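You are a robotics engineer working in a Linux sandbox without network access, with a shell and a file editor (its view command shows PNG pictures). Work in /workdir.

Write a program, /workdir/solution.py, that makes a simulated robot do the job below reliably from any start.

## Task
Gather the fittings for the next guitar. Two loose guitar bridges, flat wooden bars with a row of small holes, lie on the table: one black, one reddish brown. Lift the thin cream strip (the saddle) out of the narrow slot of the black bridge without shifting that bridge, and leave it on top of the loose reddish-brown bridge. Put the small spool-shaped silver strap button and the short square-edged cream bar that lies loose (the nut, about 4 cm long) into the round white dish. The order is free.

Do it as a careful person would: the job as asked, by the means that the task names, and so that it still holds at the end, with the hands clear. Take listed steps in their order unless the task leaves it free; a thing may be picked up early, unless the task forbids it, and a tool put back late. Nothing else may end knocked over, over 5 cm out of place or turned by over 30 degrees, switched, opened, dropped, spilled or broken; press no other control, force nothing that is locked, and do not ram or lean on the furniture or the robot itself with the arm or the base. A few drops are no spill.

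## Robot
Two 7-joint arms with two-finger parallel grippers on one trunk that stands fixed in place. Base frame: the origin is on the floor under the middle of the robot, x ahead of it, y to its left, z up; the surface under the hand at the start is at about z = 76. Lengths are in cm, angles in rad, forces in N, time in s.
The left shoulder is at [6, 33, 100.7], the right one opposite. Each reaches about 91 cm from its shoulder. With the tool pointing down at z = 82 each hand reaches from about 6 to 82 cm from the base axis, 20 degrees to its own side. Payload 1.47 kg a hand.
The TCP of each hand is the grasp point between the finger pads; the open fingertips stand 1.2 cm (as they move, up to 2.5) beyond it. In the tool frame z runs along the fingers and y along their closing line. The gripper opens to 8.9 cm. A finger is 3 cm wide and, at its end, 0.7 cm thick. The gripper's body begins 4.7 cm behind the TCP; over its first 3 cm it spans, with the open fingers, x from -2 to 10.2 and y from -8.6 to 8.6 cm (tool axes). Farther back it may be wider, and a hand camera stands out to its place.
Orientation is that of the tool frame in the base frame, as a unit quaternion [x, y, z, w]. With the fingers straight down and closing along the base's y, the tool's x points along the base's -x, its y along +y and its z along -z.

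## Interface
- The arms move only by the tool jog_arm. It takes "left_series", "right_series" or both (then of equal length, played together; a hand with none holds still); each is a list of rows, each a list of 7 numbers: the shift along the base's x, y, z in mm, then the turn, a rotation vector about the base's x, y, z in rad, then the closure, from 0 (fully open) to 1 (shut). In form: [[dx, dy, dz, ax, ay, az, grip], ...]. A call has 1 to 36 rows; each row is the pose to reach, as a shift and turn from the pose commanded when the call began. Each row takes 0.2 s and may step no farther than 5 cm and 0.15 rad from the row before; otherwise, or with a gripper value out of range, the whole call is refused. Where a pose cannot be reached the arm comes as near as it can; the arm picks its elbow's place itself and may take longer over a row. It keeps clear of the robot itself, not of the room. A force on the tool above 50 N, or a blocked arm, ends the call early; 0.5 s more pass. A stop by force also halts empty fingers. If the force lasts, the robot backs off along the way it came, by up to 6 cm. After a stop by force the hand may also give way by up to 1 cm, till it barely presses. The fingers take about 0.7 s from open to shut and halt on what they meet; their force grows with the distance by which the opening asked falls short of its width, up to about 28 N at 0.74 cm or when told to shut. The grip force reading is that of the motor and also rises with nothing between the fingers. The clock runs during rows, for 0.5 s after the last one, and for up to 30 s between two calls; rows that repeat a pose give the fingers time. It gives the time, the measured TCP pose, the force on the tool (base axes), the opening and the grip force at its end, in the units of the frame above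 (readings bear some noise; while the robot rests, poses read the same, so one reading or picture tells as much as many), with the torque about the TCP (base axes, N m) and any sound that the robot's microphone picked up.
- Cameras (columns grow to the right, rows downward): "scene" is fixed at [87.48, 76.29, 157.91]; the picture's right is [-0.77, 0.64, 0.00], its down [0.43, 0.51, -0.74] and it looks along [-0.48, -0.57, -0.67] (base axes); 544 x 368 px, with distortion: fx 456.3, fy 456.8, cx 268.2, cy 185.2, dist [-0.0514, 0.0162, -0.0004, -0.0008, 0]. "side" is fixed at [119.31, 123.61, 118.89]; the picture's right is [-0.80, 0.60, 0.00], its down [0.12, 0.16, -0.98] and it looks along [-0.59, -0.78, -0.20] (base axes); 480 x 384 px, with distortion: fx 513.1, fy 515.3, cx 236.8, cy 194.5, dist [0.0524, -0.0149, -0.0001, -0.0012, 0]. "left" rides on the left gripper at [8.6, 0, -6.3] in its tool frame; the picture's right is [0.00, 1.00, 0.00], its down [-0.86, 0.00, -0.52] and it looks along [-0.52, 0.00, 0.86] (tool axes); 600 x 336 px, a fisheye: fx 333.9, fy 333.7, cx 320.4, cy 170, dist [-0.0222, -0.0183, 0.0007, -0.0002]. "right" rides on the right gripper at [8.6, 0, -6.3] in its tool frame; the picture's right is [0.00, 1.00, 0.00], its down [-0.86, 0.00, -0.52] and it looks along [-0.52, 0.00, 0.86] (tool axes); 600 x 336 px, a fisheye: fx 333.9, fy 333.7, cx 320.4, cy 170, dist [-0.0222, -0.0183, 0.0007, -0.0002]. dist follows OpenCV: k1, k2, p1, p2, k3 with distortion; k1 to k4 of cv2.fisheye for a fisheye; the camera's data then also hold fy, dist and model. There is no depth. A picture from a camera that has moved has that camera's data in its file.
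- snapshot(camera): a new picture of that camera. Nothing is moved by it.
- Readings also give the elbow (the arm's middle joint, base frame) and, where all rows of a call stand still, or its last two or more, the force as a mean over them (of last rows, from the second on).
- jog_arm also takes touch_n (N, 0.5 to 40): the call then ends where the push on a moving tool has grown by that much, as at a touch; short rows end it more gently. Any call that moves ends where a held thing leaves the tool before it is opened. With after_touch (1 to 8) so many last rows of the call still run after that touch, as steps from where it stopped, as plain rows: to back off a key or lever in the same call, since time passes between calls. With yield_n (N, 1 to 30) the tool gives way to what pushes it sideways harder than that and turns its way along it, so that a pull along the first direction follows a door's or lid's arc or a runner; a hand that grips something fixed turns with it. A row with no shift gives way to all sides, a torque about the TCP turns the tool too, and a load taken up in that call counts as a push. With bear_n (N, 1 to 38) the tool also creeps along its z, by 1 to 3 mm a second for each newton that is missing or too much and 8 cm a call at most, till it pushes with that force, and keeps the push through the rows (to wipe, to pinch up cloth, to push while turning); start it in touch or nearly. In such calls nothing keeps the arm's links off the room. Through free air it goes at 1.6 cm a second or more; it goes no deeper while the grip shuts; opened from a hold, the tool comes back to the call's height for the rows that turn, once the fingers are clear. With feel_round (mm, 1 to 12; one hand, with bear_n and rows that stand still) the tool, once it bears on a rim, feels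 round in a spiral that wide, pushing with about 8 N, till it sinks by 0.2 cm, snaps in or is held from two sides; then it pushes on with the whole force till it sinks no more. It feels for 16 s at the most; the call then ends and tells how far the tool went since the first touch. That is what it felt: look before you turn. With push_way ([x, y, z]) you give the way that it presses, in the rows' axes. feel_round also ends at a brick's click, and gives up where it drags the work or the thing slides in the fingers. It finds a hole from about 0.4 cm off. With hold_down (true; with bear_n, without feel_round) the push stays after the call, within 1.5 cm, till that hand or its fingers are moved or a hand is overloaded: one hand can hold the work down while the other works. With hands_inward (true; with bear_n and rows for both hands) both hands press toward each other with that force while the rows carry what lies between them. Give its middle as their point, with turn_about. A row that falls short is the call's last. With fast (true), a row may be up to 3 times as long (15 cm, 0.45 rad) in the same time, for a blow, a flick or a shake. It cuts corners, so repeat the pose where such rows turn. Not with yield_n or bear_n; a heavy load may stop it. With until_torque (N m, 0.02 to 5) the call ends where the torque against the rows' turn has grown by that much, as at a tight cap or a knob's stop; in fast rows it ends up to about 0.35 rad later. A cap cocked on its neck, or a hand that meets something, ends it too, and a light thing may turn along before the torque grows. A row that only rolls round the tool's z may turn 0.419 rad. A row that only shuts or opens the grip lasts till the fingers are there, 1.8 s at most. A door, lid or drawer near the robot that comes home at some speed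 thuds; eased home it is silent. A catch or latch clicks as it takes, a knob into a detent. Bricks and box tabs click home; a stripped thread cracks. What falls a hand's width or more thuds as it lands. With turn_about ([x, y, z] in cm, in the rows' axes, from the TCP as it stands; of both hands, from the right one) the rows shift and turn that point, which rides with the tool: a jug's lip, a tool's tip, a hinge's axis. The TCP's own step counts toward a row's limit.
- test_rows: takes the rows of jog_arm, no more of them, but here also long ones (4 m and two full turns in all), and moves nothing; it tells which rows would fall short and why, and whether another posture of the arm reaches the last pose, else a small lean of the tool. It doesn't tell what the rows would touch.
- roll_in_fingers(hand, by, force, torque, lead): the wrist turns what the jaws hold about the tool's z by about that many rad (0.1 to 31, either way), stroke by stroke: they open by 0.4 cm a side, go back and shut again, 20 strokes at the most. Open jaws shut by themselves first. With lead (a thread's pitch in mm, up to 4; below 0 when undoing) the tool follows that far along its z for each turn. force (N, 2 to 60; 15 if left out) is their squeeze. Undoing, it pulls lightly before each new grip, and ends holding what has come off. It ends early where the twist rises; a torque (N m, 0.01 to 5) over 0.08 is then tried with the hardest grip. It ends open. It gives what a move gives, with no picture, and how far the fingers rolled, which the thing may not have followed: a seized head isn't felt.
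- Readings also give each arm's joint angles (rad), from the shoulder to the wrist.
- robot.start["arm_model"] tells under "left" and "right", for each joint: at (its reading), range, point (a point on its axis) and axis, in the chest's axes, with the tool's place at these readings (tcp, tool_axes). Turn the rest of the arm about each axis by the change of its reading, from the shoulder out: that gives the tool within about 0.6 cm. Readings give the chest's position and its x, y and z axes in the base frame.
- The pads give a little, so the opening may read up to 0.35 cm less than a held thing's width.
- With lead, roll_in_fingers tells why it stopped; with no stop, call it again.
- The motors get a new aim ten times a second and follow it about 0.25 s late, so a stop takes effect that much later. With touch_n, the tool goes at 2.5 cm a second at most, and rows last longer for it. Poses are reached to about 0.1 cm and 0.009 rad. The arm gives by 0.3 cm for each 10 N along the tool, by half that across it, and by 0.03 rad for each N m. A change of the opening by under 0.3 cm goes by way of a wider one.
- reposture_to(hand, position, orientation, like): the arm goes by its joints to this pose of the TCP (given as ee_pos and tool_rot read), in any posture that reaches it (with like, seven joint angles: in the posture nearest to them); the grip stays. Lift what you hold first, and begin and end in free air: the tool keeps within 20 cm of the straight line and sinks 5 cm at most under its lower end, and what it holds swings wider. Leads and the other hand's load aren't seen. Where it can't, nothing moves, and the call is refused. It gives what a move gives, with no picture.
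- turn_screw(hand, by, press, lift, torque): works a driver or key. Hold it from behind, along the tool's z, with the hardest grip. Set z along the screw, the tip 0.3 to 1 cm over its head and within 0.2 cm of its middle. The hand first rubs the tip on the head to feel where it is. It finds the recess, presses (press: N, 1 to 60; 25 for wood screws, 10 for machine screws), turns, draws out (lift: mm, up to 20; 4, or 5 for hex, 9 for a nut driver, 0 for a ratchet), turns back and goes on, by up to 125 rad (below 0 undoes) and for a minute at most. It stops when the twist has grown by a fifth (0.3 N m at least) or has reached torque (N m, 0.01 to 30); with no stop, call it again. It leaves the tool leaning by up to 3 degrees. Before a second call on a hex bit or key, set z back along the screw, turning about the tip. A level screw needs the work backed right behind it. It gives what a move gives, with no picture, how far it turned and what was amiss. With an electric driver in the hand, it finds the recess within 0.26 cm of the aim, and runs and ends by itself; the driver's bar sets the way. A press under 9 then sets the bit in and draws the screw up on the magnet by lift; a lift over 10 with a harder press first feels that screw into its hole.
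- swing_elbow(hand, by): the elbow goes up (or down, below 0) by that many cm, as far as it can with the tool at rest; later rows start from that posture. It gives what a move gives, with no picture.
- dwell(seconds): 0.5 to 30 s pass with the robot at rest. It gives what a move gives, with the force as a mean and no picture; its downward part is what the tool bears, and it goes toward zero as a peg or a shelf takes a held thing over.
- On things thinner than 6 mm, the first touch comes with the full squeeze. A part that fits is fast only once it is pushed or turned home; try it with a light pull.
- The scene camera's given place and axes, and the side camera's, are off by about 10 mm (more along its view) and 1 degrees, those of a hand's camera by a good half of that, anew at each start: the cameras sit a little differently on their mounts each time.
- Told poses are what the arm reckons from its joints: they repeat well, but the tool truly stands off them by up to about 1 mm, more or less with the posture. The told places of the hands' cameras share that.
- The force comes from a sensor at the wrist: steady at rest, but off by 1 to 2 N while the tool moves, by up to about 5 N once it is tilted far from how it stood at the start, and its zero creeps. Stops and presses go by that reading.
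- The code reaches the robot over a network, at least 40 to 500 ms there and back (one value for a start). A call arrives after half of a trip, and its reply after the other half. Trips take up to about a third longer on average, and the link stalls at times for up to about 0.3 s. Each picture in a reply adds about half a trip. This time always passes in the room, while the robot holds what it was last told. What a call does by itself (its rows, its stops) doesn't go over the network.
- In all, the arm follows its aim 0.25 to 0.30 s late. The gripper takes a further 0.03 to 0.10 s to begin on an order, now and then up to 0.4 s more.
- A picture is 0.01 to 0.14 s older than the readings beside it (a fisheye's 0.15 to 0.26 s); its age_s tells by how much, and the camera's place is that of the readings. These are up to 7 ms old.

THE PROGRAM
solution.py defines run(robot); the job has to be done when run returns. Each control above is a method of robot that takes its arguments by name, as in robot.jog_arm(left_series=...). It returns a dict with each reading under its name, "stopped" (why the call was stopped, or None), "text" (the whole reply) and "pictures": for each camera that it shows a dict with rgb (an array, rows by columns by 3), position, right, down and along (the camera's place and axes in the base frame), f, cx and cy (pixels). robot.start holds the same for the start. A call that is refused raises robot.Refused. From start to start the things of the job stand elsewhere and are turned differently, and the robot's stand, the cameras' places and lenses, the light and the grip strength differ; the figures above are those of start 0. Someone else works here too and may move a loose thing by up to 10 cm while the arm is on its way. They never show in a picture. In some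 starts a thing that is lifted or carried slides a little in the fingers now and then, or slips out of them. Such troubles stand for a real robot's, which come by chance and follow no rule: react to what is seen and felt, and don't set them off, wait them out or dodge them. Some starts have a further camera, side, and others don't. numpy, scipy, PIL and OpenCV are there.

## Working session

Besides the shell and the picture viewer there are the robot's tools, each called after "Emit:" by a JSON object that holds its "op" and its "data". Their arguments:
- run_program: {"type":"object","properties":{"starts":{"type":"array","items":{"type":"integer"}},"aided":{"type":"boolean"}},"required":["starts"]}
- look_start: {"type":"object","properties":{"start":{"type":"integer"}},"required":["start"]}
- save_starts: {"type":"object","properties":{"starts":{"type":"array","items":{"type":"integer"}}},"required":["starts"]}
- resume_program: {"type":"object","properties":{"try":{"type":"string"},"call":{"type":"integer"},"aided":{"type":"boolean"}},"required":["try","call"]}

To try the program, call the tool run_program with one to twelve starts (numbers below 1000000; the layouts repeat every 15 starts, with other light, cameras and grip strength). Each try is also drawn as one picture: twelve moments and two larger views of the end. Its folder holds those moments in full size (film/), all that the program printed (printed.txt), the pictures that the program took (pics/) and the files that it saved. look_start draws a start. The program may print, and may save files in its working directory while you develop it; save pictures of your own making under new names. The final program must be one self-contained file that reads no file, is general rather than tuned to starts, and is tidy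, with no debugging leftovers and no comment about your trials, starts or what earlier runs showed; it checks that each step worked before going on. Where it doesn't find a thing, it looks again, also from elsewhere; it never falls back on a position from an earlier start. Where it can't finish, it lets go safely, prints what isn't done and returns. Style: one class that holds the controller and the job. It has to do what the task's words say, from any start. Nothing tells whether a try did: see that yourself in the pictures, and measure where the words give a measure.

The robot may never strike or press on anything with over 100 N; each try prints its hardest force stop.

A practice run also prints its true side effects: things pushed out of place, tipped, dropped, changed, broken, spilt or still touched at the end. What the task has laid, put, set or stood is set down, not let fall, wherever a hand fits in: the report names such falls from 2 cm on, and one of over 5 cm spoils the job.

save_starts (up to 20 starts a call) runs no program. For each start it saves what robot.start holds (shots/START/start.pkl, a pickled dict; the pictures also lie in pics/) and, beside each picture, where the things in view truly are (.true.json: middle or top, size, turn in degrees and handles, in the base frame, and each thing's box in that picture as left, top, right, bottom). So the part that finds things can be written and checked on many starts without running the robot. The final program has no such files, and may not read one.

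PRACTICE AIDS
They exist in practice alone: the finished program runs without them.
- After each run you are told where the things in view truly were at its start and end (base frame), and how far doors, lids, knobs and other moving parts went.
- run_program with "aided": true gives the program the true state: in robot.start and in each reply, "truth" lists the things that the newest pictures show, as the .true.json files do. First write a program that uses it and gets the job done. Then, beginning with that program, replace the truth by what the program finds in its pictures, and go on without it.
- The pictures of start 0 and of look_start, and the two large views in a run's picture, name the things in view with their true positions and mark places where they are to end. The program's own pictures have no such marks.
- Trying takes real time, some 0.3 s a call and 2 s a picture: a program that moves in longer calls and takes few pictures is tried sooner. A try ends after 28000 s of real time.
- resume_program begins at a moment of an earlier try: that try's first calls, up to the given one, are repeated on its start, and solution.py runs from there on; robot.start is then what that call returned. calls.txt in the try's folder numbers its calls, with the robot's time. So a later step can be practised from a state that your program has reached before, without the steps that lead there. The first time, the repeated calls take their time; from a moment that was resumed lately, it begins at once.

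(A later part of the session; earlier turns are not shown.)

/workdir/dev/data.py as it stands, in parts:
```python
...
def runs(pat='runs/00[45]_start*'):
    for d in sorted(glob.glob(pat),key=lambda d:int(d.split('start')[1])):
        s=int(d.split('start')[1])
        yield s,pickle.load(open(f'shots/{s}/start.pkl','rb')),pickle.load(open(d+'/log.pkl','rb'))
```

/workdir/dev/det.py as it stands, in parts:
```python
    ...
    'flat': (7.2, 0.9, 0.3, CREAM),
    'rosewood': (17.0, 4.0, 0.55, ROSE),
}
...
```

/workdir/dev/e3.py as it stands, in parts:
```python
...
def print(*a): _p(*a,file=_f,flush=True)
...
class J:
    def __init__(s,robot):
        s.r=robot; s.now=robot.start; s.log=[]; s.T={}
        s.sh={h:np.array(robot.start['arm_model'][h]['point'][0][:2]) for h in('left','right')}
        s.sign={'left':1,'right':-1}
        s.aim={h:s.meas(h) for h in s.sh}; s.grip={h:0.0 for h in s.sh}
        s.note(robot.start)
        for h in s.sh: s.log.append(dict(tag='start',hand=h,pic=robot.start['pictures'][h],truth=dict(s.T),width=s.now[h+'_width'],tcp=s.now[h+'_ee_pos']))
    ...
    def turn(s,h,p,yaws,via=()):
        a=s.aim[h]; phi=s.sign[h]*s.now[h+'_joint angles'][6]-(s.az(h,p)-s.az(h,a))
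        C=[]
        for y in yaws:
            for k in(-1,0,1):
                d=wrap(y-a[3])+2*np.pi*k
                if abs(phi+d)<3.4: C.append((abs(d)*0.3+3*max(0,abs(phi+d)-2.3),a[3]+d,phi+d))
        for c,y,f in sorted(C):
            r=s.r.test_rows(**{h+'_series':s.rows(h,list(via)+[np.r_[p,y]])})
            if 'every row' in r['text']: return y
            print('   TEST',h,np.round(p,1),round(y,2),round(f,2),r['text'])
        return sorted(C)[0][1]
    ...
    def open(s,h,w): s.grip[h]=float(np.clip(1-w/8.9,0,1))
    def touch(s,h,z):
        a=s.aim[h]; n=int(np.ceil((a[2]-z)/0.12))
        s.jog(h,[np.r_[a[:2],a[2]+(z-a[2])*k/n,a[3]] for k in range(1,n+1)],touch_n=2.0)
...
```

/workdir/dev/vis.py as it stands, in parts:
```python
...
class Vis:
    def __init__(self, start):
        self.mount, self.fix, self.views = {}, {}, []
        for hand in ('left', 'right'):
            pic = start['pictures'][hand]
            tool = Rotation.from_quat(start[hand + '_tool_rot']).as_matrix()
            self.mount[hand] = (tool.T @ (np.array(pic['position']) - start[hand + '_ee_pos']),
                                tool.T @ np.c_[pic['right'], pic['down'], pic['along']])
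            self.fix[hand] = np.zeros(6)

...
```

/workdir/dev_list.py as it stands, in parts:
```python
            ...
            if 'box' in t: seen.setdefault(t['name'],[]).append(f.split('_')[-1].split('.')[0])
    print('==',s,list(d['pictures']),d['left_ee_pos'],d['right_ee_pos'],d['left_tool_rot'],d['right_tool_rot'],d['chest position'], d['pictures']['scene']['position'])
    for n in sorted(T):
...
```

View /workdir/pics/m.png

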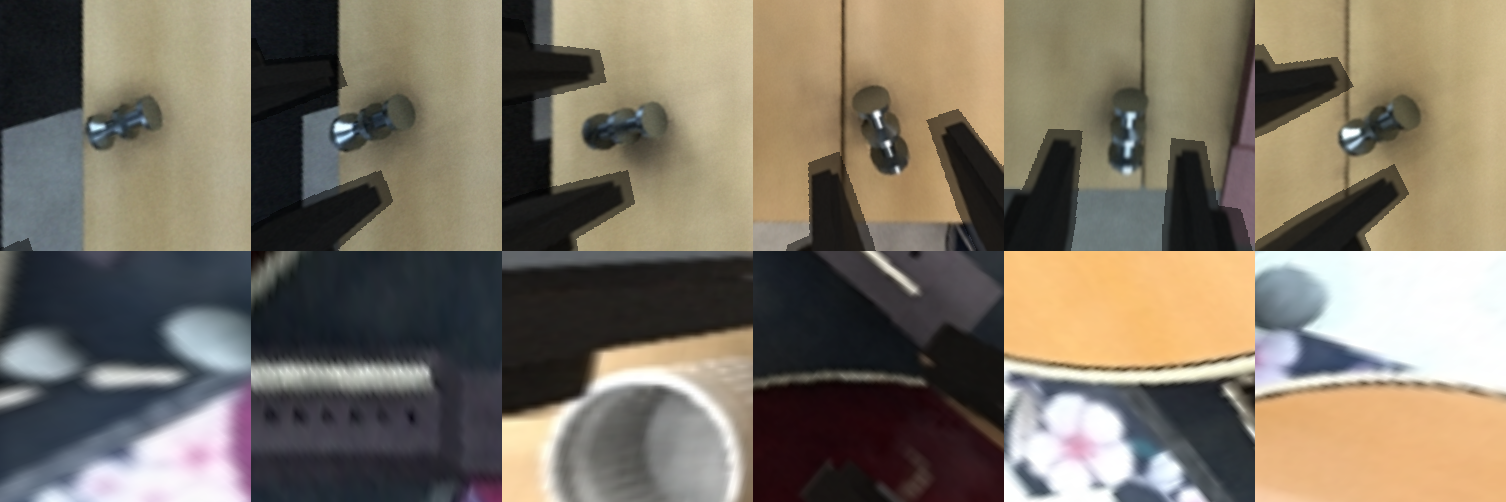

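```bash
cd /workdir && cat > dev/main.py <<'E'
"""Gather guitar fittings: nut and strap button into the dish, the saddle onto the rosewood bridge.

Everything is found with the hand cameras, which are first calibrated against the table and the
fingers. Heights are found by touch. A hand pose is (x, y, z, yaw) with the tool pointing down;
the hand camera then stands back from the fingers, against the yaw direction. Lengths are in cm.
"""
from types import SimpleNamespace

import cv2
import numpy as np
from scipy import ndimage, sparse
from scipy.optimize import least_squares
from scipy.sparse.csgraph import dijkstra
from scipy.spatial.transform import Rotation

HANDS = ("left", "right")
GOALS = {"nut": "dish", "button": "dish", "saddle": "rosewood"}
TABLE = 76.0

# Arm and gripper.
ARM_SPAN, WRIST_OUT, WRIST_UP = 64.3, 7.6, 24.7
FULL_OPENING, LOOK_OPENING = 8.9, 2.5
FINGER_FRONT, FINGER_THICK = 1.3, 0.75
CARRY_GAP = 4.4  # under a carried thing: just over the dish's rim
TOUCH = 2.5  # N

# Colours as (ln R/G, ln G/B).
WOOD, CREAM, ROSE = np.array([0.11, 0.24]), np.array([-0.02, 0.04]), np.array([0.30, -0.05])

# Length, width and height of each way a bar can lie; "seated" is the saddle in its slot.
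BARS = {"nut": (4.3, 0.9, 0.6), "seated": (7.2, 0.3, 0.4), "upright": (7.2, 0.3, 0.9),
        "flat": (7.2, 0.9, 0.3), "rosewood": (17.0, 4.0, 0.55)}
BUTTON = (2.3, 1.5)
RIM, DISH_HEIGHT, DISH_FLOOR = 3.27, 3.5, 0.8
ROSEWOOD_TOP, EBONY_TOP = 0.9, 1.1
HOLE_PITCH, HOLE_ASIDE = 1.08, 1.3
SURE, LIKELY = 0.55, 0.35  # detection scores

# Overlapping views, turned against each other, for calibration and search; then views from elsewhere.
SURVEY = {"right": [(34, -14, 106, -0.3), (56, -10, 101, -0.3), (62, -6, 99, -1.5), (66, -12, 96, -2.7)],
          "left": [(58, 6, 101, -2.7), (64, 16, 99, -1.6), (62, 18, 100, -0.6)]}
WIDER_SURVEY = {"right": [(44, -2, 104, -1.6), (46, -24, 104, -1.6), (46, -42, 104, -2.2), (58, -26, 100, -3.0)],
                "left": [(44, 4, 104, -2.2), (64, 2, 96, -1.6), (64, 30, 101, -1.2), (58, 28, 104, -0.4)]}
GRID = np.dstack(np.meshgrid(np.arange(10.0, 91), np.arange(-65.0, 56)))  # 1 cm cells for routes


def axis(yaw):
    """Unit vector(s) in the table's plane."""
    return np.stack([np.cos(yaw), np.sin(yaw)], -1)


def wrap(angle, period=2 * np.pi):
    return (angle + period / 2) % period - period / 2


def distance(a, b):
    return np.linalg.norm(np.asarray(a)[..., :2] - np.asarray(b)[..., :2], axis=-1)


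def placed(poses, local):
    """Points given in a thing's own axes, for each of its poses (x, y, yaw)."""
    poses, local = np.atleast_2d(poses), np.asarray(local)
    along, across = axis(poses[:, 2:]), axis(poses[:, 2:] + np.pi / 2)
    return poses[:, None, :2] + local[..., :1] * along + local[..., 1:] * across


def mean_seen(values):
    """Mean over the last axis that leaves out what was hidden (NaN)."""
    seen = np.isfinite(values)
    return np.where(seen, values, 0).sum(-1) / np.maximum(seen.sum(-1), 1)


def likeness(tone, tint, spread):
    return np.exp(-((tone[..., 1:] - tint) ** 2).sum(-1) / spread ** 2)


def peaks(poses, scores, apart, count):
    order, best = np.argsort(-scores), []
    while len(order) and len(best) < count:
        best.append(poses[order[0]])
        order = order[distance(poses[order], best[-1]) > apart]
    return best


def fingertip(opening):
    """How far the fingertips stand beyond the TCP; they swing on 5.5 cm links."""
    return np.sqrt(5.5 ** 2 - (opening / 2 - 0.88) ** 2) - 2.98


class FittingsJob:
    """The controller and the job. A step that fails raises RuntimeError and is tried afresh."""

    def __init__(self, robot):
        self.robot, self.state = robot, robot.start
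        self.aim, self.closure, self.shoulder, self.wrist_sign, self.mount = {}, {}, {}, {}, {}
        for hand in HANDS:
            self.aim[hand] = self.measured(hand)
            self.closure[hand] = 0.0
            model, picture = robot.start["arm_model"][hand], robot.start["pictures"][hand]
            self.shoulder[hand] = np.add(model["point"][0], robot.start["chest position"])
            self.wrist_sign[hand] = np.sign(model["axis"][6][2])
            tool = Rotation.from_quat(robot.start[hand + "_tool_rot"]).as_matrix()
            self.mount[hand] = (tool.T @ np.subtract(picture["position"], robot.start[hand + "_ee_pos"]),
                                tool.T @ np.c_[picture["right"], picture["down"], picture["along"]])
        self.camera_fix = {hand: np.zeros(6) for hand in HANDS}
        self.colour_cast = {hand: np.zeros(2) for hand in HANDS}
        self.overview = {}  # each hand's calibration views
        self.bench = np.zeros(GRID.shape[:2], bool)
        self.known = {}  # where each thing was last seen, put or lost
        self.handled, self.set_at_goal = set(), set()
        self.missed_grips = dict.fromkeys(GOALS, 0)
        self.parked = set()
        self.held = None

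    # ------------------------------------------------------------------ motion

    def measured(self, hand):
        tool = Rotation.from_quat(self.state[hand + "_tool_rot"]).as_matrix()
        return np.r_[self.state[hand + "_ee_pos"], np.arctan2(-tool[1, 0], -tool[0, 0])]

    def opening(self, hand):
        return self.state[hand + "_width"]

    def bearing(self, hand, point):
        d = np.asarray(point)[..., :2] - self.shoulder[hand][:2]
        return np.arctan2(d[..., 1], d[..., 0])

    def reach(self, hand, z=TABLE + 7.5):
        return WRIST_OUT + np.sqrt(ARM_SPAN ** 2 - (z + WRIST_UP - self.shoulder[hand][2]) ** 2)

    def reaches(self, hand, xy):
        return distance(xy, self.shoulder[hand]) <= self.reach(hand)

    def within_reach(self, hand, pose):
        pose, shoulder = np.array(pose, float), self.shoulder[hand][:2]
        pose[:2] = shoulder + (pose[:2] - shoulder) * min(1, self.reach(hand, pose[2]) / distance(pose, shoulder))
        return pose

    def series(self, hand, poses):
        steps = (np.array(poses) - self.aim[hand]).tolist()
        return {hand + "_series": [[10 * x, 10 * y, 10 * z, 0.0, 0.0, yaw, self.closure[hand]] for x, y, z, yaw in steps]}

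    def jog(self, hand, poses, touch=None):
        """Plays the poses; tells whether a touch ended them. Raises if stopped otherwise or the load is lost."""
        self.parked.discard(hand)
        for first in range(0, len(poses), 36):
            rows = np.array(poses[first:first + 36])
            self.state = self.robot.jog_arm(**self.series(hand, rows), **({"touch_n": touch} if touch else {}))
            stopped, reached, aim = self.state["stopped"], self.measured(hand), rows[-1]
            reached[3] = aim[3] + wrap(reached[3] - aim[3])
            touched = bool(touch and stopped and "left the tool" not in stopped)
            if touched:
                aim[2] = reached[2]
            astray = np.linalg.norm(reached[:3] - aim[:3]) > 0.45 or abs(reached[3] - aim[3]) > 0.05
            self.aim[hand] = reached if astray or (stopped and not touched) else aim
            self.check_load(hand)
            if touched:
                return True
            if stopped or astray:
                raise RuntimeError(stopped or f"the {hand} hand fell short of its pose")
        return False

    def check_load(self, hand):
        if self.held and self.held.hand == hand and self.opening(hand) < 0.45 * self.held.width:
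            item, self.held = self.held.item, None
            self.known[item] = SimpleNamespace(kind="lost", xy=self.aim[hand][:2], yaw=None, top=TABLE + 0.5)
            raise RuntimeError("it slipped out of the fingers")

    def path(self, hand, waypoints, speed):
        """Eased straight legs, along which the wrist's own angle changes evenly."""
        poses, a = [], self.aim[hand]
        for b in (self.within_reach(hand, w) for w in waypoints):
            swing = self.bearing(hand, b) - self.bearing(hand, a)
            turn = b[3] - a[3] - swing
            count = int(np.ceil(max(2, np.linalg.norm(b[:3] - a[:3]) / speed, (abs(turn) + 1.5 * abs(swing)) / 0.09)))
            t = (1 - np.cos(np.linspace(0, np.pi, count + 1)[1:])) / 2
            points = a[:3] + np.outer(t, b[:3] - a[:3])
            poses.extend(np.c_[points, a[3] + t * turn + self.bearing(hand, points) - self.bearing(hand, a)])
            a = b
        return poses

    def glide(self, hand, *waypoints, speed=3.0):
        self.jog(hand, self.path(hand, waypoints, speed))

    def rise(self, hand, z, speed=2.0):
        x, y, now, yaw = self.aim[hand]
        if z > now + 0.05:
            self.glide(hand, (x, y, z, yaw), speed=speed)

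    def wrist_angle(self, hand, pose):
        """The last joint's angle to be expected at a pose; it ends at about +-3.05."""
        now = self.wrist_sign[hand] * self.state[hand + "_joint angles"][6]
        return now + pose[3] - self.aim[hand][3] - self.bearing(hand, pose) + self.bearing(hand, self.aim[hand])

    def easy_yaw(self, hand, xy):
        """The yaw at xy that needs least turning while the wrist stays well off its ends."""
        angle = self.wrist_angle(hand, np.r_[xy, 0, 0])
        return np.clip(self.wrist_angle(hand, self.aim[hand]), -2.0, 2.0) - angle

    def travel(self, hand, options, route, speed=3.0):
        """Goes to the handiest reachable one of the poses; route(pose) gives the points on the way."""
        turned = [self.within_reach(hand, np.r_[p[:3], self.aim[hand][3] + wrap(p[3] - self.aim[hand][3]) + k * 2 * np.pi])
                  for p in options for k in (-1, 0, 1)]
        turned = [p for p in turned if abs(self.wrist_angle(hand, p)) < 3.5]
        turned.sort(key=lambda p: 0.1 * abs(p[3] - self.aim[hand][3]) + max(0, abs(self.wrist_angle(hand, p)) - 2.3))
        for pose in turned:
            points = np.array([self.aim[hand][:3], *route(pose), pose[:3]])
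            gone = np.cumsum(distance(points[1:], points[:-1]) + 1e-3)
            swing = self.bearing(hand, points[1:]) - self.bearing(hand, points[0])
            yaws = self.aim[hand][3] + swing + gone / gone[-1] * (pose[3] - self.aim[hand][3] - swing[-1])
            poses = self.path(hand, np.c_[points[1:], yaws], speed)
            trial = poses[::-(len(poses) // 30 + 1)][::-1]
            if "every row is in reach" in self.robot.test_rows(**self.series(hand, trial))["text"]:
                return self.jog(hand, poses)
        if self.held:
            raise RuntimeError("no way to carry it there")
        self.reposture(hand, turned[0])

    def reposture(self, hand, pose):
        self.rise(hand, TABLE + 24)
        above = self.within_reach(hand, np.r_[pose[:2], max(pose[2], TABLE + 24), pose[3]])
        turn = Rotation.from_euler("z", pose[3]) * Rotation.from_quat([0, 1, 0, 0])
        self.state = self.robot.reposture_to(hand=hand, position=above[:3].tolist(), orientation=turn.as_quat().tolist())
        self.aim[hand] = self.measured(hand)
        self.glide(hand, np.r_[pose[:3], self.aim[hand][3] + wrap(pose[3] - self.aim[hand][3])])

    def fly(self, hand, *options):
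        """Travels over everything on the bench, and higher for a long way beyond it."""
        start = self.aim[hand]

        def route(pose):
            beyond = self.beyond_bench(start) or self.beyond_bench(pose)
            far = distance(start, pose) > 6 or abs(pose[3] - start[3]) > 0.5
            z = max(start[2], pose[2], TABLE + (16 if beyond and far else 9))
            return [np.r_[p[:2], z] for p in (start, pose) if z > p[2] + 1]

        self.travel(hand, options, route)

    def park(self, hand):
        if hand not in self.parked:
            xy = self.shoulder[hand][:2] + (32, 18 * np.sign(self.shoulder[hand][1]))
            self.rise(hand, TABLE + 16)
            self.fly(hand, np.r_[xy, TABLE + 28, self.easy_yaw(hand, xy)])
            self.parked.add(hand)

    def set_opening(self, hand, width, wait=False):
        self.closure[hand] = float(np.clip(1 - width / FULL_OPENING, 0, 1))
        if wait:
            self.jog(hand, [self.aim[hand]])

    def feel_down(self, hand, expected, force=TOUCH):
        """Lowers the hand to a touch, slowest near the expected height. Gives the height, or None."""
        last = None
        for _ in range(4):
            x, y, z, yaw = self.aim[hand]
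            rows = []
            while z > expected - 0.7:
                z -= 0.25 if z > expected + 0.7 else 0.1
                rows.append((x, y, z, yaw))
            if not self.jog(hand, rows, touch=force):
                return None
            z = self.aim[hand][2]
            if z < expected + 0.3 or (last is not None and last - z < 0.15):  # an early touch must repeat
                break
            last = z
        return z

    # ------------------------------------------------------------------ routes

    def beyond_bench(self, point):
        return not self.bench.any() or point[0] > GRID[self.bench][:, 0].max()

    def map_bench(self, views):
        plans = [self.chart(view, GRID.mean((0, 1)), np.ptp(GRID, axis=(0, 1)) / 2, TABLE, res=1.0) for view in views]
        wood = np.zeros_like(self.bench)
        for plan in plans:
            like = likeness(plan.tone, WOOD, 0.11) > 0.5
            if like.any():
                wood |= like & (plan.tone[..., 0] > np.median(plan.tone[like][:, 0]) - 0.35)
        labels, count = ndimage.label(ndimage.binary_opening(wood | self.bench, iterations=2))
        if count:
            cells = np.argwhere(labels == 1 + np.bincount(labels.ravel())[1:].argmax())[:, ::-1].astype(np.int32)
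            self.bench = cv2.fillConvexPoly(np.zeros(wood.shape, np.uint8), cv2.convexHull(cells), 1) > 0

    def carry_route(self, hand, goal, avoid_dish):
        """Corners of a short way that keeps a load over the bench or the table behind it."""
        support = self.bench | (GRID[..., 0] >= GRID[self.bench][:, 0].max(initial=0))
        cost = 1 + 6 * np.clip(1 - ndimage.distance_transform_edt(support) / 7, 0, 1) ** 2 + 20 * ~support
        cost += 100 * ~self.reaches(hand, GRID)
        if avoid_dish and "dish" in self.known:
            cost += 4 * np.clip((9 - distance(GRID, self.known["dish"].xy)) / 3, 0, 1)
        index = np.arange(cost.size).reshape(cost.shape)
        links = []
        for di, dj in ((0, 1), (1, 0), (1, 1), (1, -1), (1, 2), (2, 1), (1, -2), (2, -1)):
            a, b = index[:-2, 2:-2].ravel(), np.roll(index, (-di, -dj), (0, 1))[:-2, 2:-2].ravel()
            links.append(np.c_[np.hypot(di, dj) * (cost.flat[a] + cost.flat[b]), a, b])
        weight, a, b = np.vstack(links).T
        graph = sparse.csr_matrix((weight, (a.astype(int), b.astype(int))), (cost.size, cost.size))
        cells = [distance(GRID, self.aim[hand]).argmin()]
        before = dijkstra(graph, False, distance(GRID, goal).argmin(), return_predecessors=True)[1]
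        while before[cells[-1]] >= 0:
            cells.append(before[cells[-1]])
        return cv2.approxPolyDP(GRID.reshape(-1, 2)[cells].astype(np.float32), 2.0, False)[1:-1, 0]

    def free_spot(self, near, hands):
        """A bare place on the bench that the hands reach."""
        room = ndimage.distance_transform_edt(self.bench)
        for name, thing in self.known.items():
            if not self.held or name != self.held.item:
                stretch = np.linspace(-6, 6, 7) * (name == "rosewood")
                for point in placed(np.r_[thing.xy, thing.yaw or 0], np.c_[stretch, 0 * stretch])[0]:
                    room = np.minimum(room, distance(GRID, point) - (3.5 if name == GOALS.get("nut") else 2.5))
        for hand in hands:
            room = np.minimum(room, 2 * (self.reach(hand) - distance(GRID, self.shoulder[hand])))
        return GRID.reshape(-1, 2)[(np.minimum(room, 7) - 0.03 * distance(GRID, near)).argmax()]

    # ------------------------------------------------------------------ cameras

    def look(self, hand):
        return self.make_view(hand, self.robot.snapshot(camera=hand)["pictures"][hand], self.opening(hand))

    @staticmethod
    def make_view(hand, picture, opening):
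        return SimpleNamespace(
            hand=hand, opening=opening, rgb=np.asarray(picture["rgb"], np.float32),
            told=(np.array(picture["position"]), np.c_[picture["right"], picture["down"], picture["along"]]),
            focal=np.array([picture["f"], picture["fy"]]), centre=np.array([picture["cx"], picture["cy"]]),
            bend=np.r_[np.array(picture["dist"])[::-1], 1])

    @staticmethod
    def corrected(place, fix):
        return place[0] + place[1] @ fix[:3], place[1] @ Rotation.from_rotvec(fix[3:]).as_matrix()

    def eye(self, view):
        return self.corrected(view.told, self.camera_fix[view.hand])

    def eye_in_tool(self, view):
        return self.corrected(self.mount[view.hand], self.camera_fix[view.hand])

    @staticmethod
    def pixels(view, eye, points):
        q = (np.asarray(points) - eye[0]) @ eye[1]
        r = np.hypot(q[..., 0], q[..., 1]) + 1e-9
        angle = np.minimum(np.arctan2(r, q[..., 2]), 1.4)
        return view.centre + view.focal * q[..., :2] * (angle * np.polyval(view.bend, angle ** 2) / r)[..., None]

    @staticmethod
    def rays(view, pixels):
        p = (pixels - view.centre) / view.focal
        angle = bent = np.linalg.norm(p, axis=-1, keepdims=True) + 1e-9
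        for _ in range(8):
            angle = bent / np.polyval(view.bend, angle ** 2)
        return np.concatenate([p * np.sin(angle) / bent, np.cos(angle)], -1)

    def unhidden(self, view, margin):
        """The pixels that show neither the fingers nor what they hold."""
        mask = (view.rgb.max(2) > 0).astype(np.uint8)
        half, tip = view.opening / 2, fingertip(view.opening)
        boxes = [(1.5, (side * half, side * (half + thick)), (tip - front, tip - back)) for side in (-1, 1)
                 for thick, front, back in ((FINGER_THICK, 0, 2.2), (1.3, 1.9, 5), (2.2, 4.2, 6))]
        if self.held and self.held.hand == view.hand:
            boxes.append((self.held.overhang, (-half, half), (tip + self.held.below, tip - 1)))
        for length, ys, zs in boxes:
            corners = [(x, y, z) for x in (-length, length) for y in ys for z in zs]
            outline = self.pixels(view, self.eye_in_tool(view), corners).round().astype(np.int32)
            cv2.fillConvexPoly(mask, cv2.convexHull(outline), 0)
        return cv2.erode(mask, np.ones((2 * margin + 1,) * 2, np.uint8))

    def tones(self, hand, rgb):
        """Log brightness and the two colour ratios, freed of the camera's cast."""
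        r, g, b = np.moveaxis(np.log(rgb + 8), -1, 0)
        cast = self.colour_cast[hand]
        return np.dstack([(r + g + b) / 3, r - g - cast[0], g - b - cast[1]]).astype(np.float32)

    def chart(self, view, centre, half, z, yaw=0.0, res=None, margin=4):
        """The view as seen from straight above, true to scale for things at the height z."""
        eye = self.eye(view)
        height = eye[0][2] - z
        res = res or float(np.clip(height / 330, 0.05, 0.1))
        u, v = (np.arange(-int(h / res), int(h / res) + 1) * res for h in np.broadcast_to(half, 2))
        xy = np.asarray(centre)[:2] + u[None, :, None] * axis(yaw) + v[:, None, None] * axis(yaw + np.pi / 2)
        at = self.pixels(view, eye, np.dstack([xy, np.full(xy.shape[:2], z)])).astype(np.float32)
        rgb = cv2.remap(view.rgb, at, None, cv2.INTER_LINEAR, borderMode=cv2.BORDER_REPLICATE)
        rgb = cv2.GaussianBlur(rgb, (0, 0), 0.7)
        seen = (cv2.remap(self.unhidden(view, margin), at, None, cv2.INTER_NEAREST) > 0) & (distance(xy, eye[0]) < 1.6 * height)
        tone = self.tones(view.hand, rgb)
        tone[~seen] = np.nan
        return SimpleNamespace(rgb=rgb, tone=tone, seen=seen, xy=xy, u=u, v=v, res=res, z=z, eye=eye[0])

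    @staticmethod
    def sample(plan, image, xy):
        """Values of one of an unturned chart's images at sets of points; NaN where hidden."""
        at = ((xy - plan.xy[0, 0]) / plan.res).astype(np.float32)
        return np.concatenate([cv2.remap(image, at[k:k + 20000], None, cv2.INTER_LINEAR, borderValue=(np.nan,) * 4)
                               for k in range(0, len(at), 20000)])

    # ------------------------------------------------------------------ calibration

    def survey(self, hand, poses):
        if not self.held:
            self.set_opening(hand, LOOK_OPENING)
        views = []
        for pose in poses:
            self.fly(hand, np.array(pose, float))
            views.append(self.look(hand))
        return views

    def take_hand(self, hand):
        """Clears the other arm away and, the first time, calibrates this one's camera."""
        self.park(HANDS[1 - HANDS.index(hand)])
        if hand not in self.overview:
            views = self.survey(hand, SURVEY[hand])
            self.calibrate(views)
            self.balance_colours(views)
            self.map_bench(views)
            self.overview[hand] = views

    def balance_colours(self, views):
        hand = views[0].hand
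        rgb = np.vstack([cv2.blur(view.rgb, (5, 5))[::4, ::4] for view in views])
        tints = self.tones(hand, rgb)[(rgb.min(2) > 50) & (rgb.max(2) < 245)][:, 1:]
        wood = WOOD
        for radius in (0.14, 0.1, 0.07, 0.05):
            near = distance(tints, wood) < radius
            if near.sum() > 200:
                wood = np.median(tints[near], 0)
        self.colour_cast[hand] += wood - WOOD

    def matching_rays(self, views, search):
        """Rays, in each camera's axes, to the spots of the table that two views share."""
        eyes = [self.eye(view) for view in views]
        middle = np.mean([place[:2] + axes[:2, 2] * (TABLE - place[2]) / axes[2, 2] for place, axes in eyes], 0)
        plans = [self.chart(view, middle, 30, TABLE, res=0.1, margin=4 + search // 2) for view in views]
        first, second = (cv2.GaussianBlur(np.sqrt(plan.rgb.mean(2)), (0, 0), 0.7) for plan in plans)
        span = search + 10
        both = np.pad((plans[0].seen & plans[1].seen)[span:-span, span:-span], span).astype(np.uint8)
        corners = cv2.goodFeaturesToTrack(first, 200, 0.004, 8, mask=cv2.erode(both, np.ones((21, 21))), blockSize=9)
        spots = []
        for u, v in [] if corners is None else corners[:, 0].astype(int):
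            fit = cv2.matchTemplate(second[v - span:v + span + 1, u - span:u + span + 1],
                                    first[v - 10:v + 11, u - 10:u + 11], cv2.TM_CCOEFF_NORMED)
            j, i = np.unravel_index(fit.argmax(), fit.shape)
            if fit[j, i] > 0.85 and 0 < i < 2 * search and 0 < j < 2 * search:
                top = fit[j - 1:j + 2, i - 1:i + 2]
                down, right = np.gradient(top)
                mixed = (right[2, 1] - right[0, 1]) / 2
                sharpness = -np.array([[np.diff(top[1], 2)[0], mixed], [mixed, np.diff(top[:, 1], 2)[0]]])
                if np.linalg.eigvalsh(sharpness)[0] > 0.012:
                    shift = np.array([i, j]) - search + np.linalg.solve(sharpness, [right[1, 1], down[1, 1]])
                    spots.append([(u, v), (u, v) + shift])
        xy = plans[0].xy[0, 0] + plans[0].res * np.reshape(spots, (-1, 2, 2))
        points = np.dstack([xy, np.full(xy.shape[:2], TABLE)])
        return [(points[:, k] - place) @ axes for k, (place, axes) in enumerate(eyes)]

    def finger_rays(self, views):
        """Rays to the two fingers' outer edges and tips, which stay dark in all views; or None."""
        grey, view = np.max([view.rgb.mean(2) for view in views], 0), views[0]
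        inward = view.opening / 2 + FINGER_THICK / 2

        def edge(line):
            """Where a line of pixels goes from light to dark."""
            k = int(np.argmax(line < line.min() + 35))
            if k < 5 or k + 3 >= len(line) or line[k - 5] < line.min() + 60:
                return np.nan
            return k - 4.5 + np.clip((line[k - 4:k + 3] - line[k + 3]) / (line[k - 5] - line[k + 3]), 0, 1).sum()

        marks = []
        for side in (-1, 1):
            u, v = self.pixels(view, self.eye_in_tool(view), (FINGER_FRONT, side * inward, fingertip(view.opening))).astype(int)
            tip = v - 30 + edge(cv2.blur(grey, (5, 1))[v - 30:v + 30, u - 12:u + 13].min(1))
            if np.isnan(tip):
                return None
            rows, columns = int(tip) + np.arange(7, 23, 3), u + side * np.arange(40, -15, -1)
            outer = [(columns[0] - side * edge(grey[row - 1:row + 2, columns].mean(0)), row) for row in rows]
            marks.append([(outer[0][0] - side * 7, tip)] + outer)
        return self.rays(view, np.array(marks)) if np.isfinite(marks).all() else None

    def finger_errors(self, view, rays, fix):
        """How far the fingers seem off the tool's midline, off their known spread and off their known tip."""
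        place, axes = self.corrected(self.mount[view.hand], fix)
        ways = rays @ axes.T
        points = place + ways * (FINGER_FRONT - place[0]) / ways[..., :1]
        left, right = points[:, 1:, 1].mean(1)
        return np.array([(left + right) / 2, (right - left - view.opening) / 2 - FINGER_THICK,
                         points[:, 0, 2].mean() - fingertip(view.opening)])

    def calibrate(self, views):
        """Finds how the camera really sits on the hand, so that all views agree about the table."""
        hand = views[0].hand

        def residuals(fix, pairs, fingers, slack):
            parts = [fix / np.repeat([0.6, 0.01], 3)]
            for pair, rays in pairs:
                hits, slopes = [], []
                for view, ray in zip(pair, rays):
                    place, axes = self.corrected(view.told, fix)
                    ways = ray @ axes.T
                    slopes.append(ways[:, :2] / ways[:, 2:])
                    hits.append(place[:2] + slopes[-1] * (TABLE - place[2]))
                gap, shear = hits[0] - hits[1], slopes[1] - slopes[0]
                size = np.linalg.norm(shear, axis=1) + 1e-9
                parts.append((gap[:, 0] * shear[:, 1] - gap[:, 1] * shear[:, 0]) / size / (0.04 * slack))
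                parts.append((gap * shear).sum(1) / size / (np.hypot(0.04, 0.12 * size) * slack))  # may be height
            if fingers is not None:
                parts.append(np.repeat(self.finger_errors(views[0], fingers, fix) / [0.02, 0.04, 0.06] / slack, [100, 10, 40]))
            return np.concatenate(parts)

        for search, slacks in ((28, (20, 6, 2)), (8, (6, 2, 1))):
            pairs = [((a, b), self.matching_rays((a, b), search)) for k, a in enumerate(views) for b in views[:k]]
            fingers = self.finger_rays(views)
            for slack in slacks:
                self.camera_fix[hand] = least_squares(residuals, self.camera_fix[hand], loss="cauchy",
                                                      x_scale=np.repeat([1, 0.03], 3), args=(pairs, fingers, slack)).x

    # ------------------------------------------------------------------ finding things

    def bar_guesses(self, plan, length, width):
        """Poses of a bar that has one of the chart's straight edges for a long side."""
        light = np.log(plan.rgb + 8)
        guesses = [np.zeros((0, 3))]
        for image in (light[..., 2] * 100 - 305, (light[..., 0] - light[..., 1]) * 400 + 100):
            lines = cv2.createLineSegmentDetector().detect(np.clip(image, 0, 255).astype(np.uint8))[0]
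            for a, b in [] if lines is None else plan.xy[0, 0] + lines.reshape(-1, 2, 2) * plan.res:
                size, middle = distance(a, b), (a + b) / 2
                if size > 0.22 * length and np.isfinite(self.sample(plan, plan.tone, np.array([[a, middle, b]]))).any():
                    yaw, slack = np.arctan2(*(b - a)[::-1]), abs(length - size) / 2 + 0.3
                    local = [(t, side * (width / 2 + extra)) for t in np.arange(-slack, slack, 0.1 + length / 70)
                             for side in (-1, 1) for extra in (0, 0.12)]
                    guesses.append(np.c_[placed(np.r_[middle, yaw], local)[0], np.full(len(local), yaw)])
        return np.vstack(guesses)

    def bar_scores(self, plan, poses, kind):
        """0 to 1: the bar's colour inside its outline, and something else all round it."""
        length, width, _ = BARS[kind]
        gap = 1.6 * plan.res + 0.012 * length + 0.03 * width
        inset = min(gap, width / 2)
        border = np.array([(t * (length / 2 - 0.3), s * width / 2, 0, s) for s in (-1, 1) for t in np.linspace(-1, 1, 10)]
                          + [(s * length / 2, t * (width - inset), s, 0) for s in (-1, 1) for t in (-0.25, 0, 0.25)])
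        depth = np.where(border[:, 2:3] != 0, 1.6 * gap, inset)
        inner = self.sample(plan, plan.tone, placed(poses, border[:, :2] - border[:, 2:] * depth))
        outer = self.sample(plan, plan.tone, placed(poses, border[:, :2] + border[:, 2:] * np.maximum(depth, gap)))
        if kind == "rosewood":
            fit = np.minimum(1.5 * likeness(inner, ROSE, 0.15), 1)
            contrast = 1 - likeness(outer, ROSE, 0.13) * np.exp(-((outer - inner)[..., 0] / 0.9) ** 2)
        else:
            uneven = inner[..., 0] - mean_seen(inner[..., 0])[:, None]
            fit = likeness(inner, CREAM, 0.12) * np.exp(-(uneven / 0.25) ** 2)
            step = np.maximum(inner - outer, [0, -9, -9]) * [1, 2, 2]
            contrast = 1 - 1 / (1 + (step ** 2).sum(-1) / 0.13 ** 2)
        sides, ends = contrast[:, :20].reshape(-1, 2, 10), (contrast * fit)[:, 20:].reshape(-1, 2, 3)
        end_seen = np.isfinite(ends).sum(2) > 1
        end_score = np.where(end_seen, mean_seen(ends), 0.6).min(1) * end_seen.any(1)
        enough_seen = np.clip(np.isfinite(sides).mean((1, 2)) / 0.25 - 1, 0, 1)
        return mean_seen(sides).prod(1) ** 0.75 * np.sqrt(end_score) * mean_seen(fit) * enough_seen

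    def fit_edges(self, view, pose, kind, z):
        """Centres a bar's pose between its edges, to a fraction of a pixel."""
        length, width, _ = BARS[kind]
        for _ in range(2):
            plan = self.chart(view, pose, (length / 2 + 0.8, width / 2 + 0.6), z, pose[2], 0.025)
            u, v, tone = plan.u, plan.v, np.dstack([np.exp(plan.tone[..., 0] - 5), plan.tone[..., 1:]])
            middles = []
            for columns in np.array_split(np.nonzero(abs(u) < length / 2 - 0.3)[0], 12):
                slope, edges = np.gradient(tone[:, columns].mean(1), axis=0), []
                for side in (-1, 1):
                    near = abs(v - side * width / 2) < 0.2 + 0.04 * width
                    weight = np.maximum(-side * slope[near, 0], 0) ** 2 if width < 0.5 else (slope[near] ** 2).sum(1)
                    edges.append(weight @ v[near] / (weight.sum() + 1e-12))
                if np.isfinite(edges).all():
                    middles.append((u[columns].mean(), np.mean(edges)))
            if len(middles) < 4:
                break
            along, across = np.array(middles).T
            turn, offset = least_squares(lambda p: p[0] * along + p[1] - across, [0, np.median(across)],
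                                         loss="cauchy", f_scale=0.02).x
            slope = (np.gradient(tone[abs(v - np.clip(offset, -0.3, 0.3)) < 0.3 * width].mean(0), axis=0) ** 2).sum(1)
            windows = [(side, abs(u - side * length / 2) < 0.45) for side in (-1, 1)]
            shifts = [u[near][slope[near].argmax()] - side * length / 2 for side, near in windows if np.isfinite(slope[near]).all()]
            pose = np.r_[placed(pose, [(np.mean(shifts or [0]), offset)])[0, 0], pose[2] + turn]
        return pose

    def find_bars(self, view, kind, centre, half, base=0.0):
        length, width, height = BARS[kind]
        plan = self.chart(view, centre, np.add(half, length / 2 + 1), TABLE + base + height)
        guesses = self.bar_guesses(plan, length, width)
        if not len(guesses):
            return []
        nudges = np.mgrid[-2:2:5j, -1:1:5j, -1:1:5j].reshape(3, -1).T
        ring = [(t * (length / 2 + 0.6), side * (width / 2 + 0.8)) for t in np.linspace(-1, 1, 9) for side in (-1, 1)]
        found = []
        for pose in peaks(guesses, self.bar_scores(plan, guesses, kind), width / 2 + 1.5, 8):
            for size in (0.16, 0.07):
                poses = np.c_[placed(pose, nudges[:, :2] * size)[0], pose[2] + nudges[:, 2] * size * 2.5 / length]
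                scores = self.bar_scores(plan, poses, kind)
                pose = poses[scores.argmax()]
            if scores.max() > 0.15:
                around = self.sample(plan, plan.tone, placed(pose, ring))[0]
                pose = self.fit_edges(view, pose, kind, plan.z)
                found.append(SimpleNamespace(
                    kind=kind, xy=pose[:2], yaw=pose[2], base=TABLE + base, top=plan.z, score=scores.max(),
                    on_wood=mean_seen(np.maximum(likeness(around, WOOD, 0.11), likeness(around, ROSE, 0.13)))))
        return found

    def hole_row(self, view, saddle, lifted=0.0):
        """0 to 1: how plainly a bridge's row of six holes runs beside the saddle's place."""
        plan = self.chart(view, saddle.xy, 6, saddle.base + lifted)
        light = plan.tone[..., 0].copy()
        row = np.array([(k * HOLE_PITCH / 2, 0) for k in range(-6, 7)])
        shifts = [(t, side * HOLE_ASIDE + s) for side in (-1, 1) for t in np.linspace(-0.4, 0.4, 9) for s in (-0.15, 0, 0.15)]
        values = self.sample(plan, light, placed(np.r_[saddle.xy, saddle.yaw], row + np.array(shifts)[:, None]))
        depth = np.clip((np.minimum(values[:, :-1:2], values[:, 2::2]) - values[:, 1::2]) / 0.2, -1, 1)
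        return max(0.0, (np.nansum(depth, 1) / np.maximum(np.isfinite(depth).sum(1), 3)).max())

    def find_dish(self, view, centre, half):
        """Looks for the rim: a colourless ring that is lighter than both its sides."""
        plan = self.chart(view, centre, np.add(half, RIM + 1), TABLE + DISH_HEIGHT)
        white = np.log(cv2.GaussianBlur(plan.rgb.min(2), (0, 0), 0.06 / plan.res) + 8)
        white[~plan.seen] = np.nan
        plain = likeness(plan.tone, [-0.02, 0.01], 0.15).astype(np.float32)
        ways = axis(np.linspace(0, 2 * np.pi, 24, endpoint=False))

        def scores_at(centres):
            inner, rim, outer = (self.sample(plan, white, centres[:, None] + r * ways) for r in (RIM - 0.5, RIM, RIM + 0.5))
            ridge = (np.clip((rim - inner) / 0.2, -1, 1) + np.clip((rim - outer) / 0.2, -1, 1)) / 2
            ridge *= self.sample(plan, plain, centres[:, None] + RIM * ways)
            return mean_seen(ridge) * np.clip(np.isfinite(ridge).mean(1) / 0.25 - 1, 0, 1)

        stride = int(0.3 / plan.res)
        centres, nudges = plan.xy[::stride, ::stride].reshape(-1, 2), np.mgrid[-3:4, -3:4].reshape(2, -1).T
        found = []
        for xy in peaks(centres, scores_at(centres), 2, 3):
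            for size in (0.1, 0.04):
                scores = scores_at(xy + nudges * size)
                weight = np.exp((scores - scores.max()) / 0.02)
                xy = xy + size * weight @ nudges / weight.sum()
            found.append(SimpleNamespace(kind="dish", xy=xy, yaw=None, top=plan.z, score=scores.max()))
        return found

    @staticmethod
    def spool_shape(yaw, slope):
        """Chart points on a button, and just outside its outline, seen at a slope; yaw None: stood on end."""
        length, diameter = BUTTON
        angles = np.linspace(0, 2 * np.pi, 24, endpoint=False)
        if yaw is None:
            along, side, up = np.eye(3)[[2, 0, 1]]
        else:
            along, side, up = np.r_[axis(yaw), 0], np.r_[axis(yaw + np.pi / 2), 0], np.array([0, 0, 1])
        round_it = axis(angles[::2]) @ np.array([side, up])
        body = np.vstack([t * along + r * round_it for t, r in ((-1, 0.6), (-0.5, 0.2), (0, 0.5), (0.5, 0.2), (1, 0.6))])
        normals = np.c_[axis(angles), -axis(angles) @ slope]
        lengthwise = normals @ along
        outward = normals - np.outer(lengthwise, along)
        outward /= np.linalg.norm(outward, axis=1, keepdims=True) + 1e-9
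        rim = np.outer(np.tanh(4 * lengthwise), along) * length / 2 + outward * diameter / 2
        return body[:, :2] - np.outer(body[:, 2], slope), rim[:, :2] - np.outer(rim[:, 2], slope) + 0.2 * axis(angles)

    def find_button(self, view, centre, half, base=0.0):
        """Fits the spool's outline to small colourless patches of dark and glint that stand out from the ground."""
        plan = self.chart(view, centre, np.add(half, 3), TABLE + base + BUTTON[1] / 2)
        small = cv2.resize(plan.rgb, None, fx=plan.res / 0.25, fy=plan.res / 0.25, interpolation=cv2.INTER_AREA)
        ground = cv2.resize(cv2.medianBlur(small.astype(np.uint8), 21), plan.rgb.shape[1::-1]).astype(np.float32)
        change = plan.tone - self.tones(view.hand, ground)
        odd = (1 - np.exp(-((change / [0.55, 0.16, 0.16]) ** 2).sum(-1) ** 1.5)).astype(np.float32)
        weight = np.nan_to_num(odd * np.where(change[..., 0] < 0, 1, 0.4) * likeness(plan.tone, [0, 0.05], 0.3))
        spot = cv2.GaussianBlur(weight, (0, 0), 0.5 / plan.res) - cv2.GaussianBlur(weight, (0, 0), 1.5 / plan.res)
        nudges = np.mgrid[-4:5, -4:5].reshape(2, -1).T

        def best_fit(xy, size, yaws):
            fits, centres = [], (xy + nudges * size)[:, None]
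            for yaw in yaws:
                body, outline = self.spool_shape(yaw, (xy - plan.eye[:2]) / (plan.z - plan.eye[2]))
                inside, outside = (self.sample(plan, odd, centres + points) for points in (body, outline))
                scores = np.nan_to_num(inside).mean(1) - np.nan_to_num(outside, nan=0.4).mean(1) - 0.06 * (yaw is None)
                fits.append((scores.max(), centres[scores.argmax(), 0], yaw, body, outline))
            return max(fits, key=lambda fit: fit[0])

        found = []
        for xy in peaks(plan.xy[spot > 0.1], spot[spot > 0.1], 2, 12):
            _, xy, yaw, _, _ = best_fit(xy, 0.15, [None, *np.radians(np.arange(0, 180, 12))])
            score, xy, yaw, body, outline = best_fit(xy, 0.04, [None] if yaw is None else yaw + np.radians(np.arange(-12, 13, 2)))
            tone, shade = (self.sample(plan, image, (xy + body)[None])[0] for image in (plan.tone, change))
            if score > 0.15 and np.isfinite(tone).mean() > 0.8:
                dark, glint = np.nanpercentile(shade[:, 0], [20, 97])
                score = min(score / 0.7, 1) * likeness(np.nanmedian(tone, 0), [0, 0.05], 0.3)
                score *= np.clip((glint - dark) / 0.7, 0, 1) * np.clip(-dark / 0.5, 0, 1)
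                around = self.sample(plan, plan.tone, (xy + 1.4 * outline)[None])[0]
                found.append(SimpleNamespace(
                    kind="button", xy=xy, yaw=yaw, base=TABLE + base, top=TABLE + base + BUTTON[yaw is not None],
                    score=score, on_wood=mean_seen(likeness(around, WOOD, 0.11))))
        return found

    def find(self, name, view, centre, half):
        """Candidates for a thing, best first, weighed by what they lie on."""
        lost = self.known.get(name) if name in self.handled else None
        if name == "dish":
            found = self.find_dish(view, centre, half)
        elif name == "button":
            found = self.find_button(view, centre, half)
        elif name == "saddle":
            found = self.find_bars(view, "seated", centre, half, EBONY_TOP)
            for kind in ("flat", "upright") if lost else ():
                found += self.find_bars(view, kind, centre, half)
        else:
            found = self.find_bars(view, name, centre, half)
        for thing in found:
            if thing.kind == "seated":
                thing.score *= min(1, 0.2 + self.hole_row(view, thing)) * (1 - 0.7 * thing.on_wood)
            elif name in GOALS:
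                may_lie_elsewhere = lost and thing.kind != "upright" and distance(thing.xy, lost.xy) < 15
                thing.score *= np.interp(thing.on_wood, [0.15, 0.55], [0.9 if may_lie_elsewhere else 0.45, 1])
                if "dish" in self.known and distance(thing.xy, self.known["dish"].xy) < RIM + 0.4:
                    thing.score *= 0.5
        return sorted(found, key=lambda thing: -thing.score)

    def guesses(self, name, hand):
        """Places to try for a thing: where it was last, what the first views show, then fresh views."""
        if name in self.known:
            yield self.known[name]
        other = HANDS[1 - HANDS.index(hand)]
        rounds = [(hand, None), (hand, SURVEY), (hand, WIDER_SURVEY)]
        if name in self.known:
            del rounds[0]
        if not self.held:
            rounds += [(other, SURVEY), (other, WIDER_SURVEY)]
        for hand, poses in rounds:
            self.take_hand(hand)
            views = self.survey(hand, poses[hand]) if poses else self.overview[hand]
            yield from self.candidates(name, views)[:3]

    def candidates(self, name, views):
        found = [thing for view in views for thing in self.find(name, view, self.eye(view)[0], 38)]
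        best = []
        for thing in sorted(found, key=lambda thing: -thing.score):
            if thing.score > LIKELY and any(distance(thing.xy, self.shoulder[h]) < self.reach(h) + 5 for h in HANDS):
                if all(distance(thing.xy, other.xy) > 3 for other in best):
                    best.append(thing)
        return best

    def hand_for(self, name, xy):
        if self.held:
            return self.held.hand
        usual, other = HANDS if name in ("saddle", "rosewood") else HANDS[::-1]
        return usual if self.reaches(usual, xy) or not self.reaches(other, xy) else other

    def yaws_for(self, hand, xy, yaw):
        """Hand yaws along a thing. Beyond the bench, where tall things stand, the camera keeps to the near side."""
        if yaw is None:
            return [self.easy_yaw(hand, xy)]
        yaws = [yaw, yaw + np.pi]
        return [y for y in yaws if np.cos(y) > -0.35] if self.beyond_bench(xy) else yaws

    def look_closely(self, hand, thing):
        """A view from above the thing, with the hand turned along it."""
        ahead, above = {"rosewood": (-1.5, 14), "lost": (0, 14), "seated": (0, 10)}.get(thing.kind, (3, 10))
        if not self.held:
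            self.set_opening(hand, LOOK_OPENING)
        self.fly(hand, *[np.r_[thing.xy + ahead * axis(yaw), thing.top + above, yaw]
                         for yaw in self.yaws_for(hand, thing.xy, thing.yaw)])
        return self.look(hand)

    @staticmethod
    def same_place(a, b, tolerance):
        turned = a.yaw is not None and b.yaw is not None and abs(wrap(a.yaw - b.yaw, np.pi)) > 0.3
        return distance(a.xy, b.xy) < tolerance and not turned and (a.yaw is None) == (b.yaw is None)

    def locate(self, name):
        """Finds a thing and confirms it from close by. Gives the hand now over it and its view."""
        for guess in self.guesses(name, self.hand_for(name, self.known[name].xy) if name in self.known
                                  else self.hand_for(name, GRID.mean((0, 1)) * (1, 0))):
            for _ in range(3):
                hand = self.hand_for(name, guess.xy)
                self.take_hand(hand)
                view = self.look_closely(hand, guess)
                found = self.find(name, view, guess.xy, 13)
                if not found or found[0].score < LIKELY:
                    break
                if found[0].score > SURE and self.same_place(found[0], guess, 1.5):
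                    self.known[name] = found[0]
                    return hand, view
                guess = found[0]
        raise LookupError(f"the {name} was not found")

    # ------------------------------------------------------------------ picking and placing

    def base_under(self, thing):
        """The height of what a loose thing lies on: the rosewood bridge or the table."""
        bridge = self.known.get("rosewood")
        if bridge and thing.kind != "seated":
            along, across = abs(placed([0, 0, -bridge.yaw], [thing.xy - bridge.xy])[0, 0])
            if along < 8.5 and across < 2:
                return TABLE + (ROSEWOOD_TOP if along < 6 else 0.5)
        return thing.base

    def grips(self, item, thing):
        """Ways to take a thing: those clear of its neighbours first, the plain one across its middle before others."""
        length, width = BUTTON if item == "button" else BARS[thing.kind][:2]
        options = [(0.0, 0.0, width)]
        if thing.kind != "seated" and thing.yaw is not None:
            options += [(0.0, np.pi / 2, length)] + [(side * (length / 2 - 0.3), 0.0, width) for side in (-1, 1)]
        grips = []
        for shift, turn, span in options:
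            grip = SimpleNamespace(shift=shift, turn=turn, span=span, opening=span + (1.0 if span < 0.5 or turn else 1.4),
                                   overhang=width / 2 if turn else length / 2 + abs(shift))
            yaw = (thing.yaw or 0) + turn
            corners = [(x, side * (grip.opening / 2 + y)) for x in (-1.4, 0, 1.4) for side in (-1, 1) for y in (0, 0.9)]
            fingers = placed(np.r_[thing.xy + shift * axis(yaw), yaw], corners)[0]
            grip.blocked = "dish" in self.known and distance(fingers, self.known["dish"].xy).min() < RIM + 0.4
            grips.append(grip)
        return sorted(grips, key=lambda grip: grip.blocked)

    def pick(self, hand, item):
        thing = self.known[item]
        grips = self.grips(item, thing)
        grip = grips[self.missed_grips[item] % len(grips)]
        base = self.base_under(thing)
        tip, top = fingertip(grip.opening), thing.top + base - thing.base
        yaws = [self.aim[hand][3]] if thing.yaw is None else self.yaws_for(hand, thing.xy, thing.yaw + grip.turn)
        xy = thing.xy + grip.shift * axis(thing.yaw or 0)
        self.set_opening(hand, grip.opening)
        hover = (TABLE + DISH_HEIGHT + 0.6 if grip.blocked or grip.turn else top + 2.0) + tip
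        self.fly(hand, *[np.r_[xy, max(hover, top + 2.0 + tip), yaw] for yaw in yaws])

        # The last look, with the thing between the fingers, sets the line on which they close.
        view, yaw = self.look(hand), self.aim[hand][3]
        finder = self.find_button if item == "button" else lambda view, *where: self.find_bars(view, thing.kind, *where)
        again = [t for t in finder(view, thing.xy, 1.5, base - TABLE) if t.score > 0.3 and distance(t.xy, thing.xy) < 1.2]
        if again and not grip.turn:
            again = max(again, key=lambda t: t.score)
            across = axis(yaw + np.pi / 2)
            xy = xy + across * ((again.xy - thing.xy) @ across)
            if item != "button":
                yaw += wrap(again.yaw - yaw, np.pi)
        elif not again and not grip.turn and not grip.shift and not self.missed_grips[item]:
            self.missed_grips[item] += len(grips)
            raise RuntimeError("it is no longer under the hand")
        self.glide(hand, np.r_[xy, self.aim[hand][2], yaw])

        self.missed_grips[item] += 1
        if distance(self.aim[hand], xy) > 0.3:
            raise RuntimeError("it lies out of reach")
        z = self.feel_down(hand, base + tip)
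        if z is None or z - tip > base + 1.3:
            raise RuntimeError("the fingers did not come down beside it")
        stretch = fingertip(np.clip(1.76, grip.span, grip.opening)) - tip
        gap = 0.02 if thing.kind in ("seated", "flat") else 0.08
        self.jog(hand, [self.aim[hand] + (0, 0, stretch + gap, 0)])
        self.set_opening(hand, 0, wait=True)
        if not max(0.1, grip.span - 0.4) < self.opening(hand) < grip.span + 0.35:
            self.set_opening(hand, grip.opening, wait=True)
            raise RuntimeError("the fingers did not close on it")

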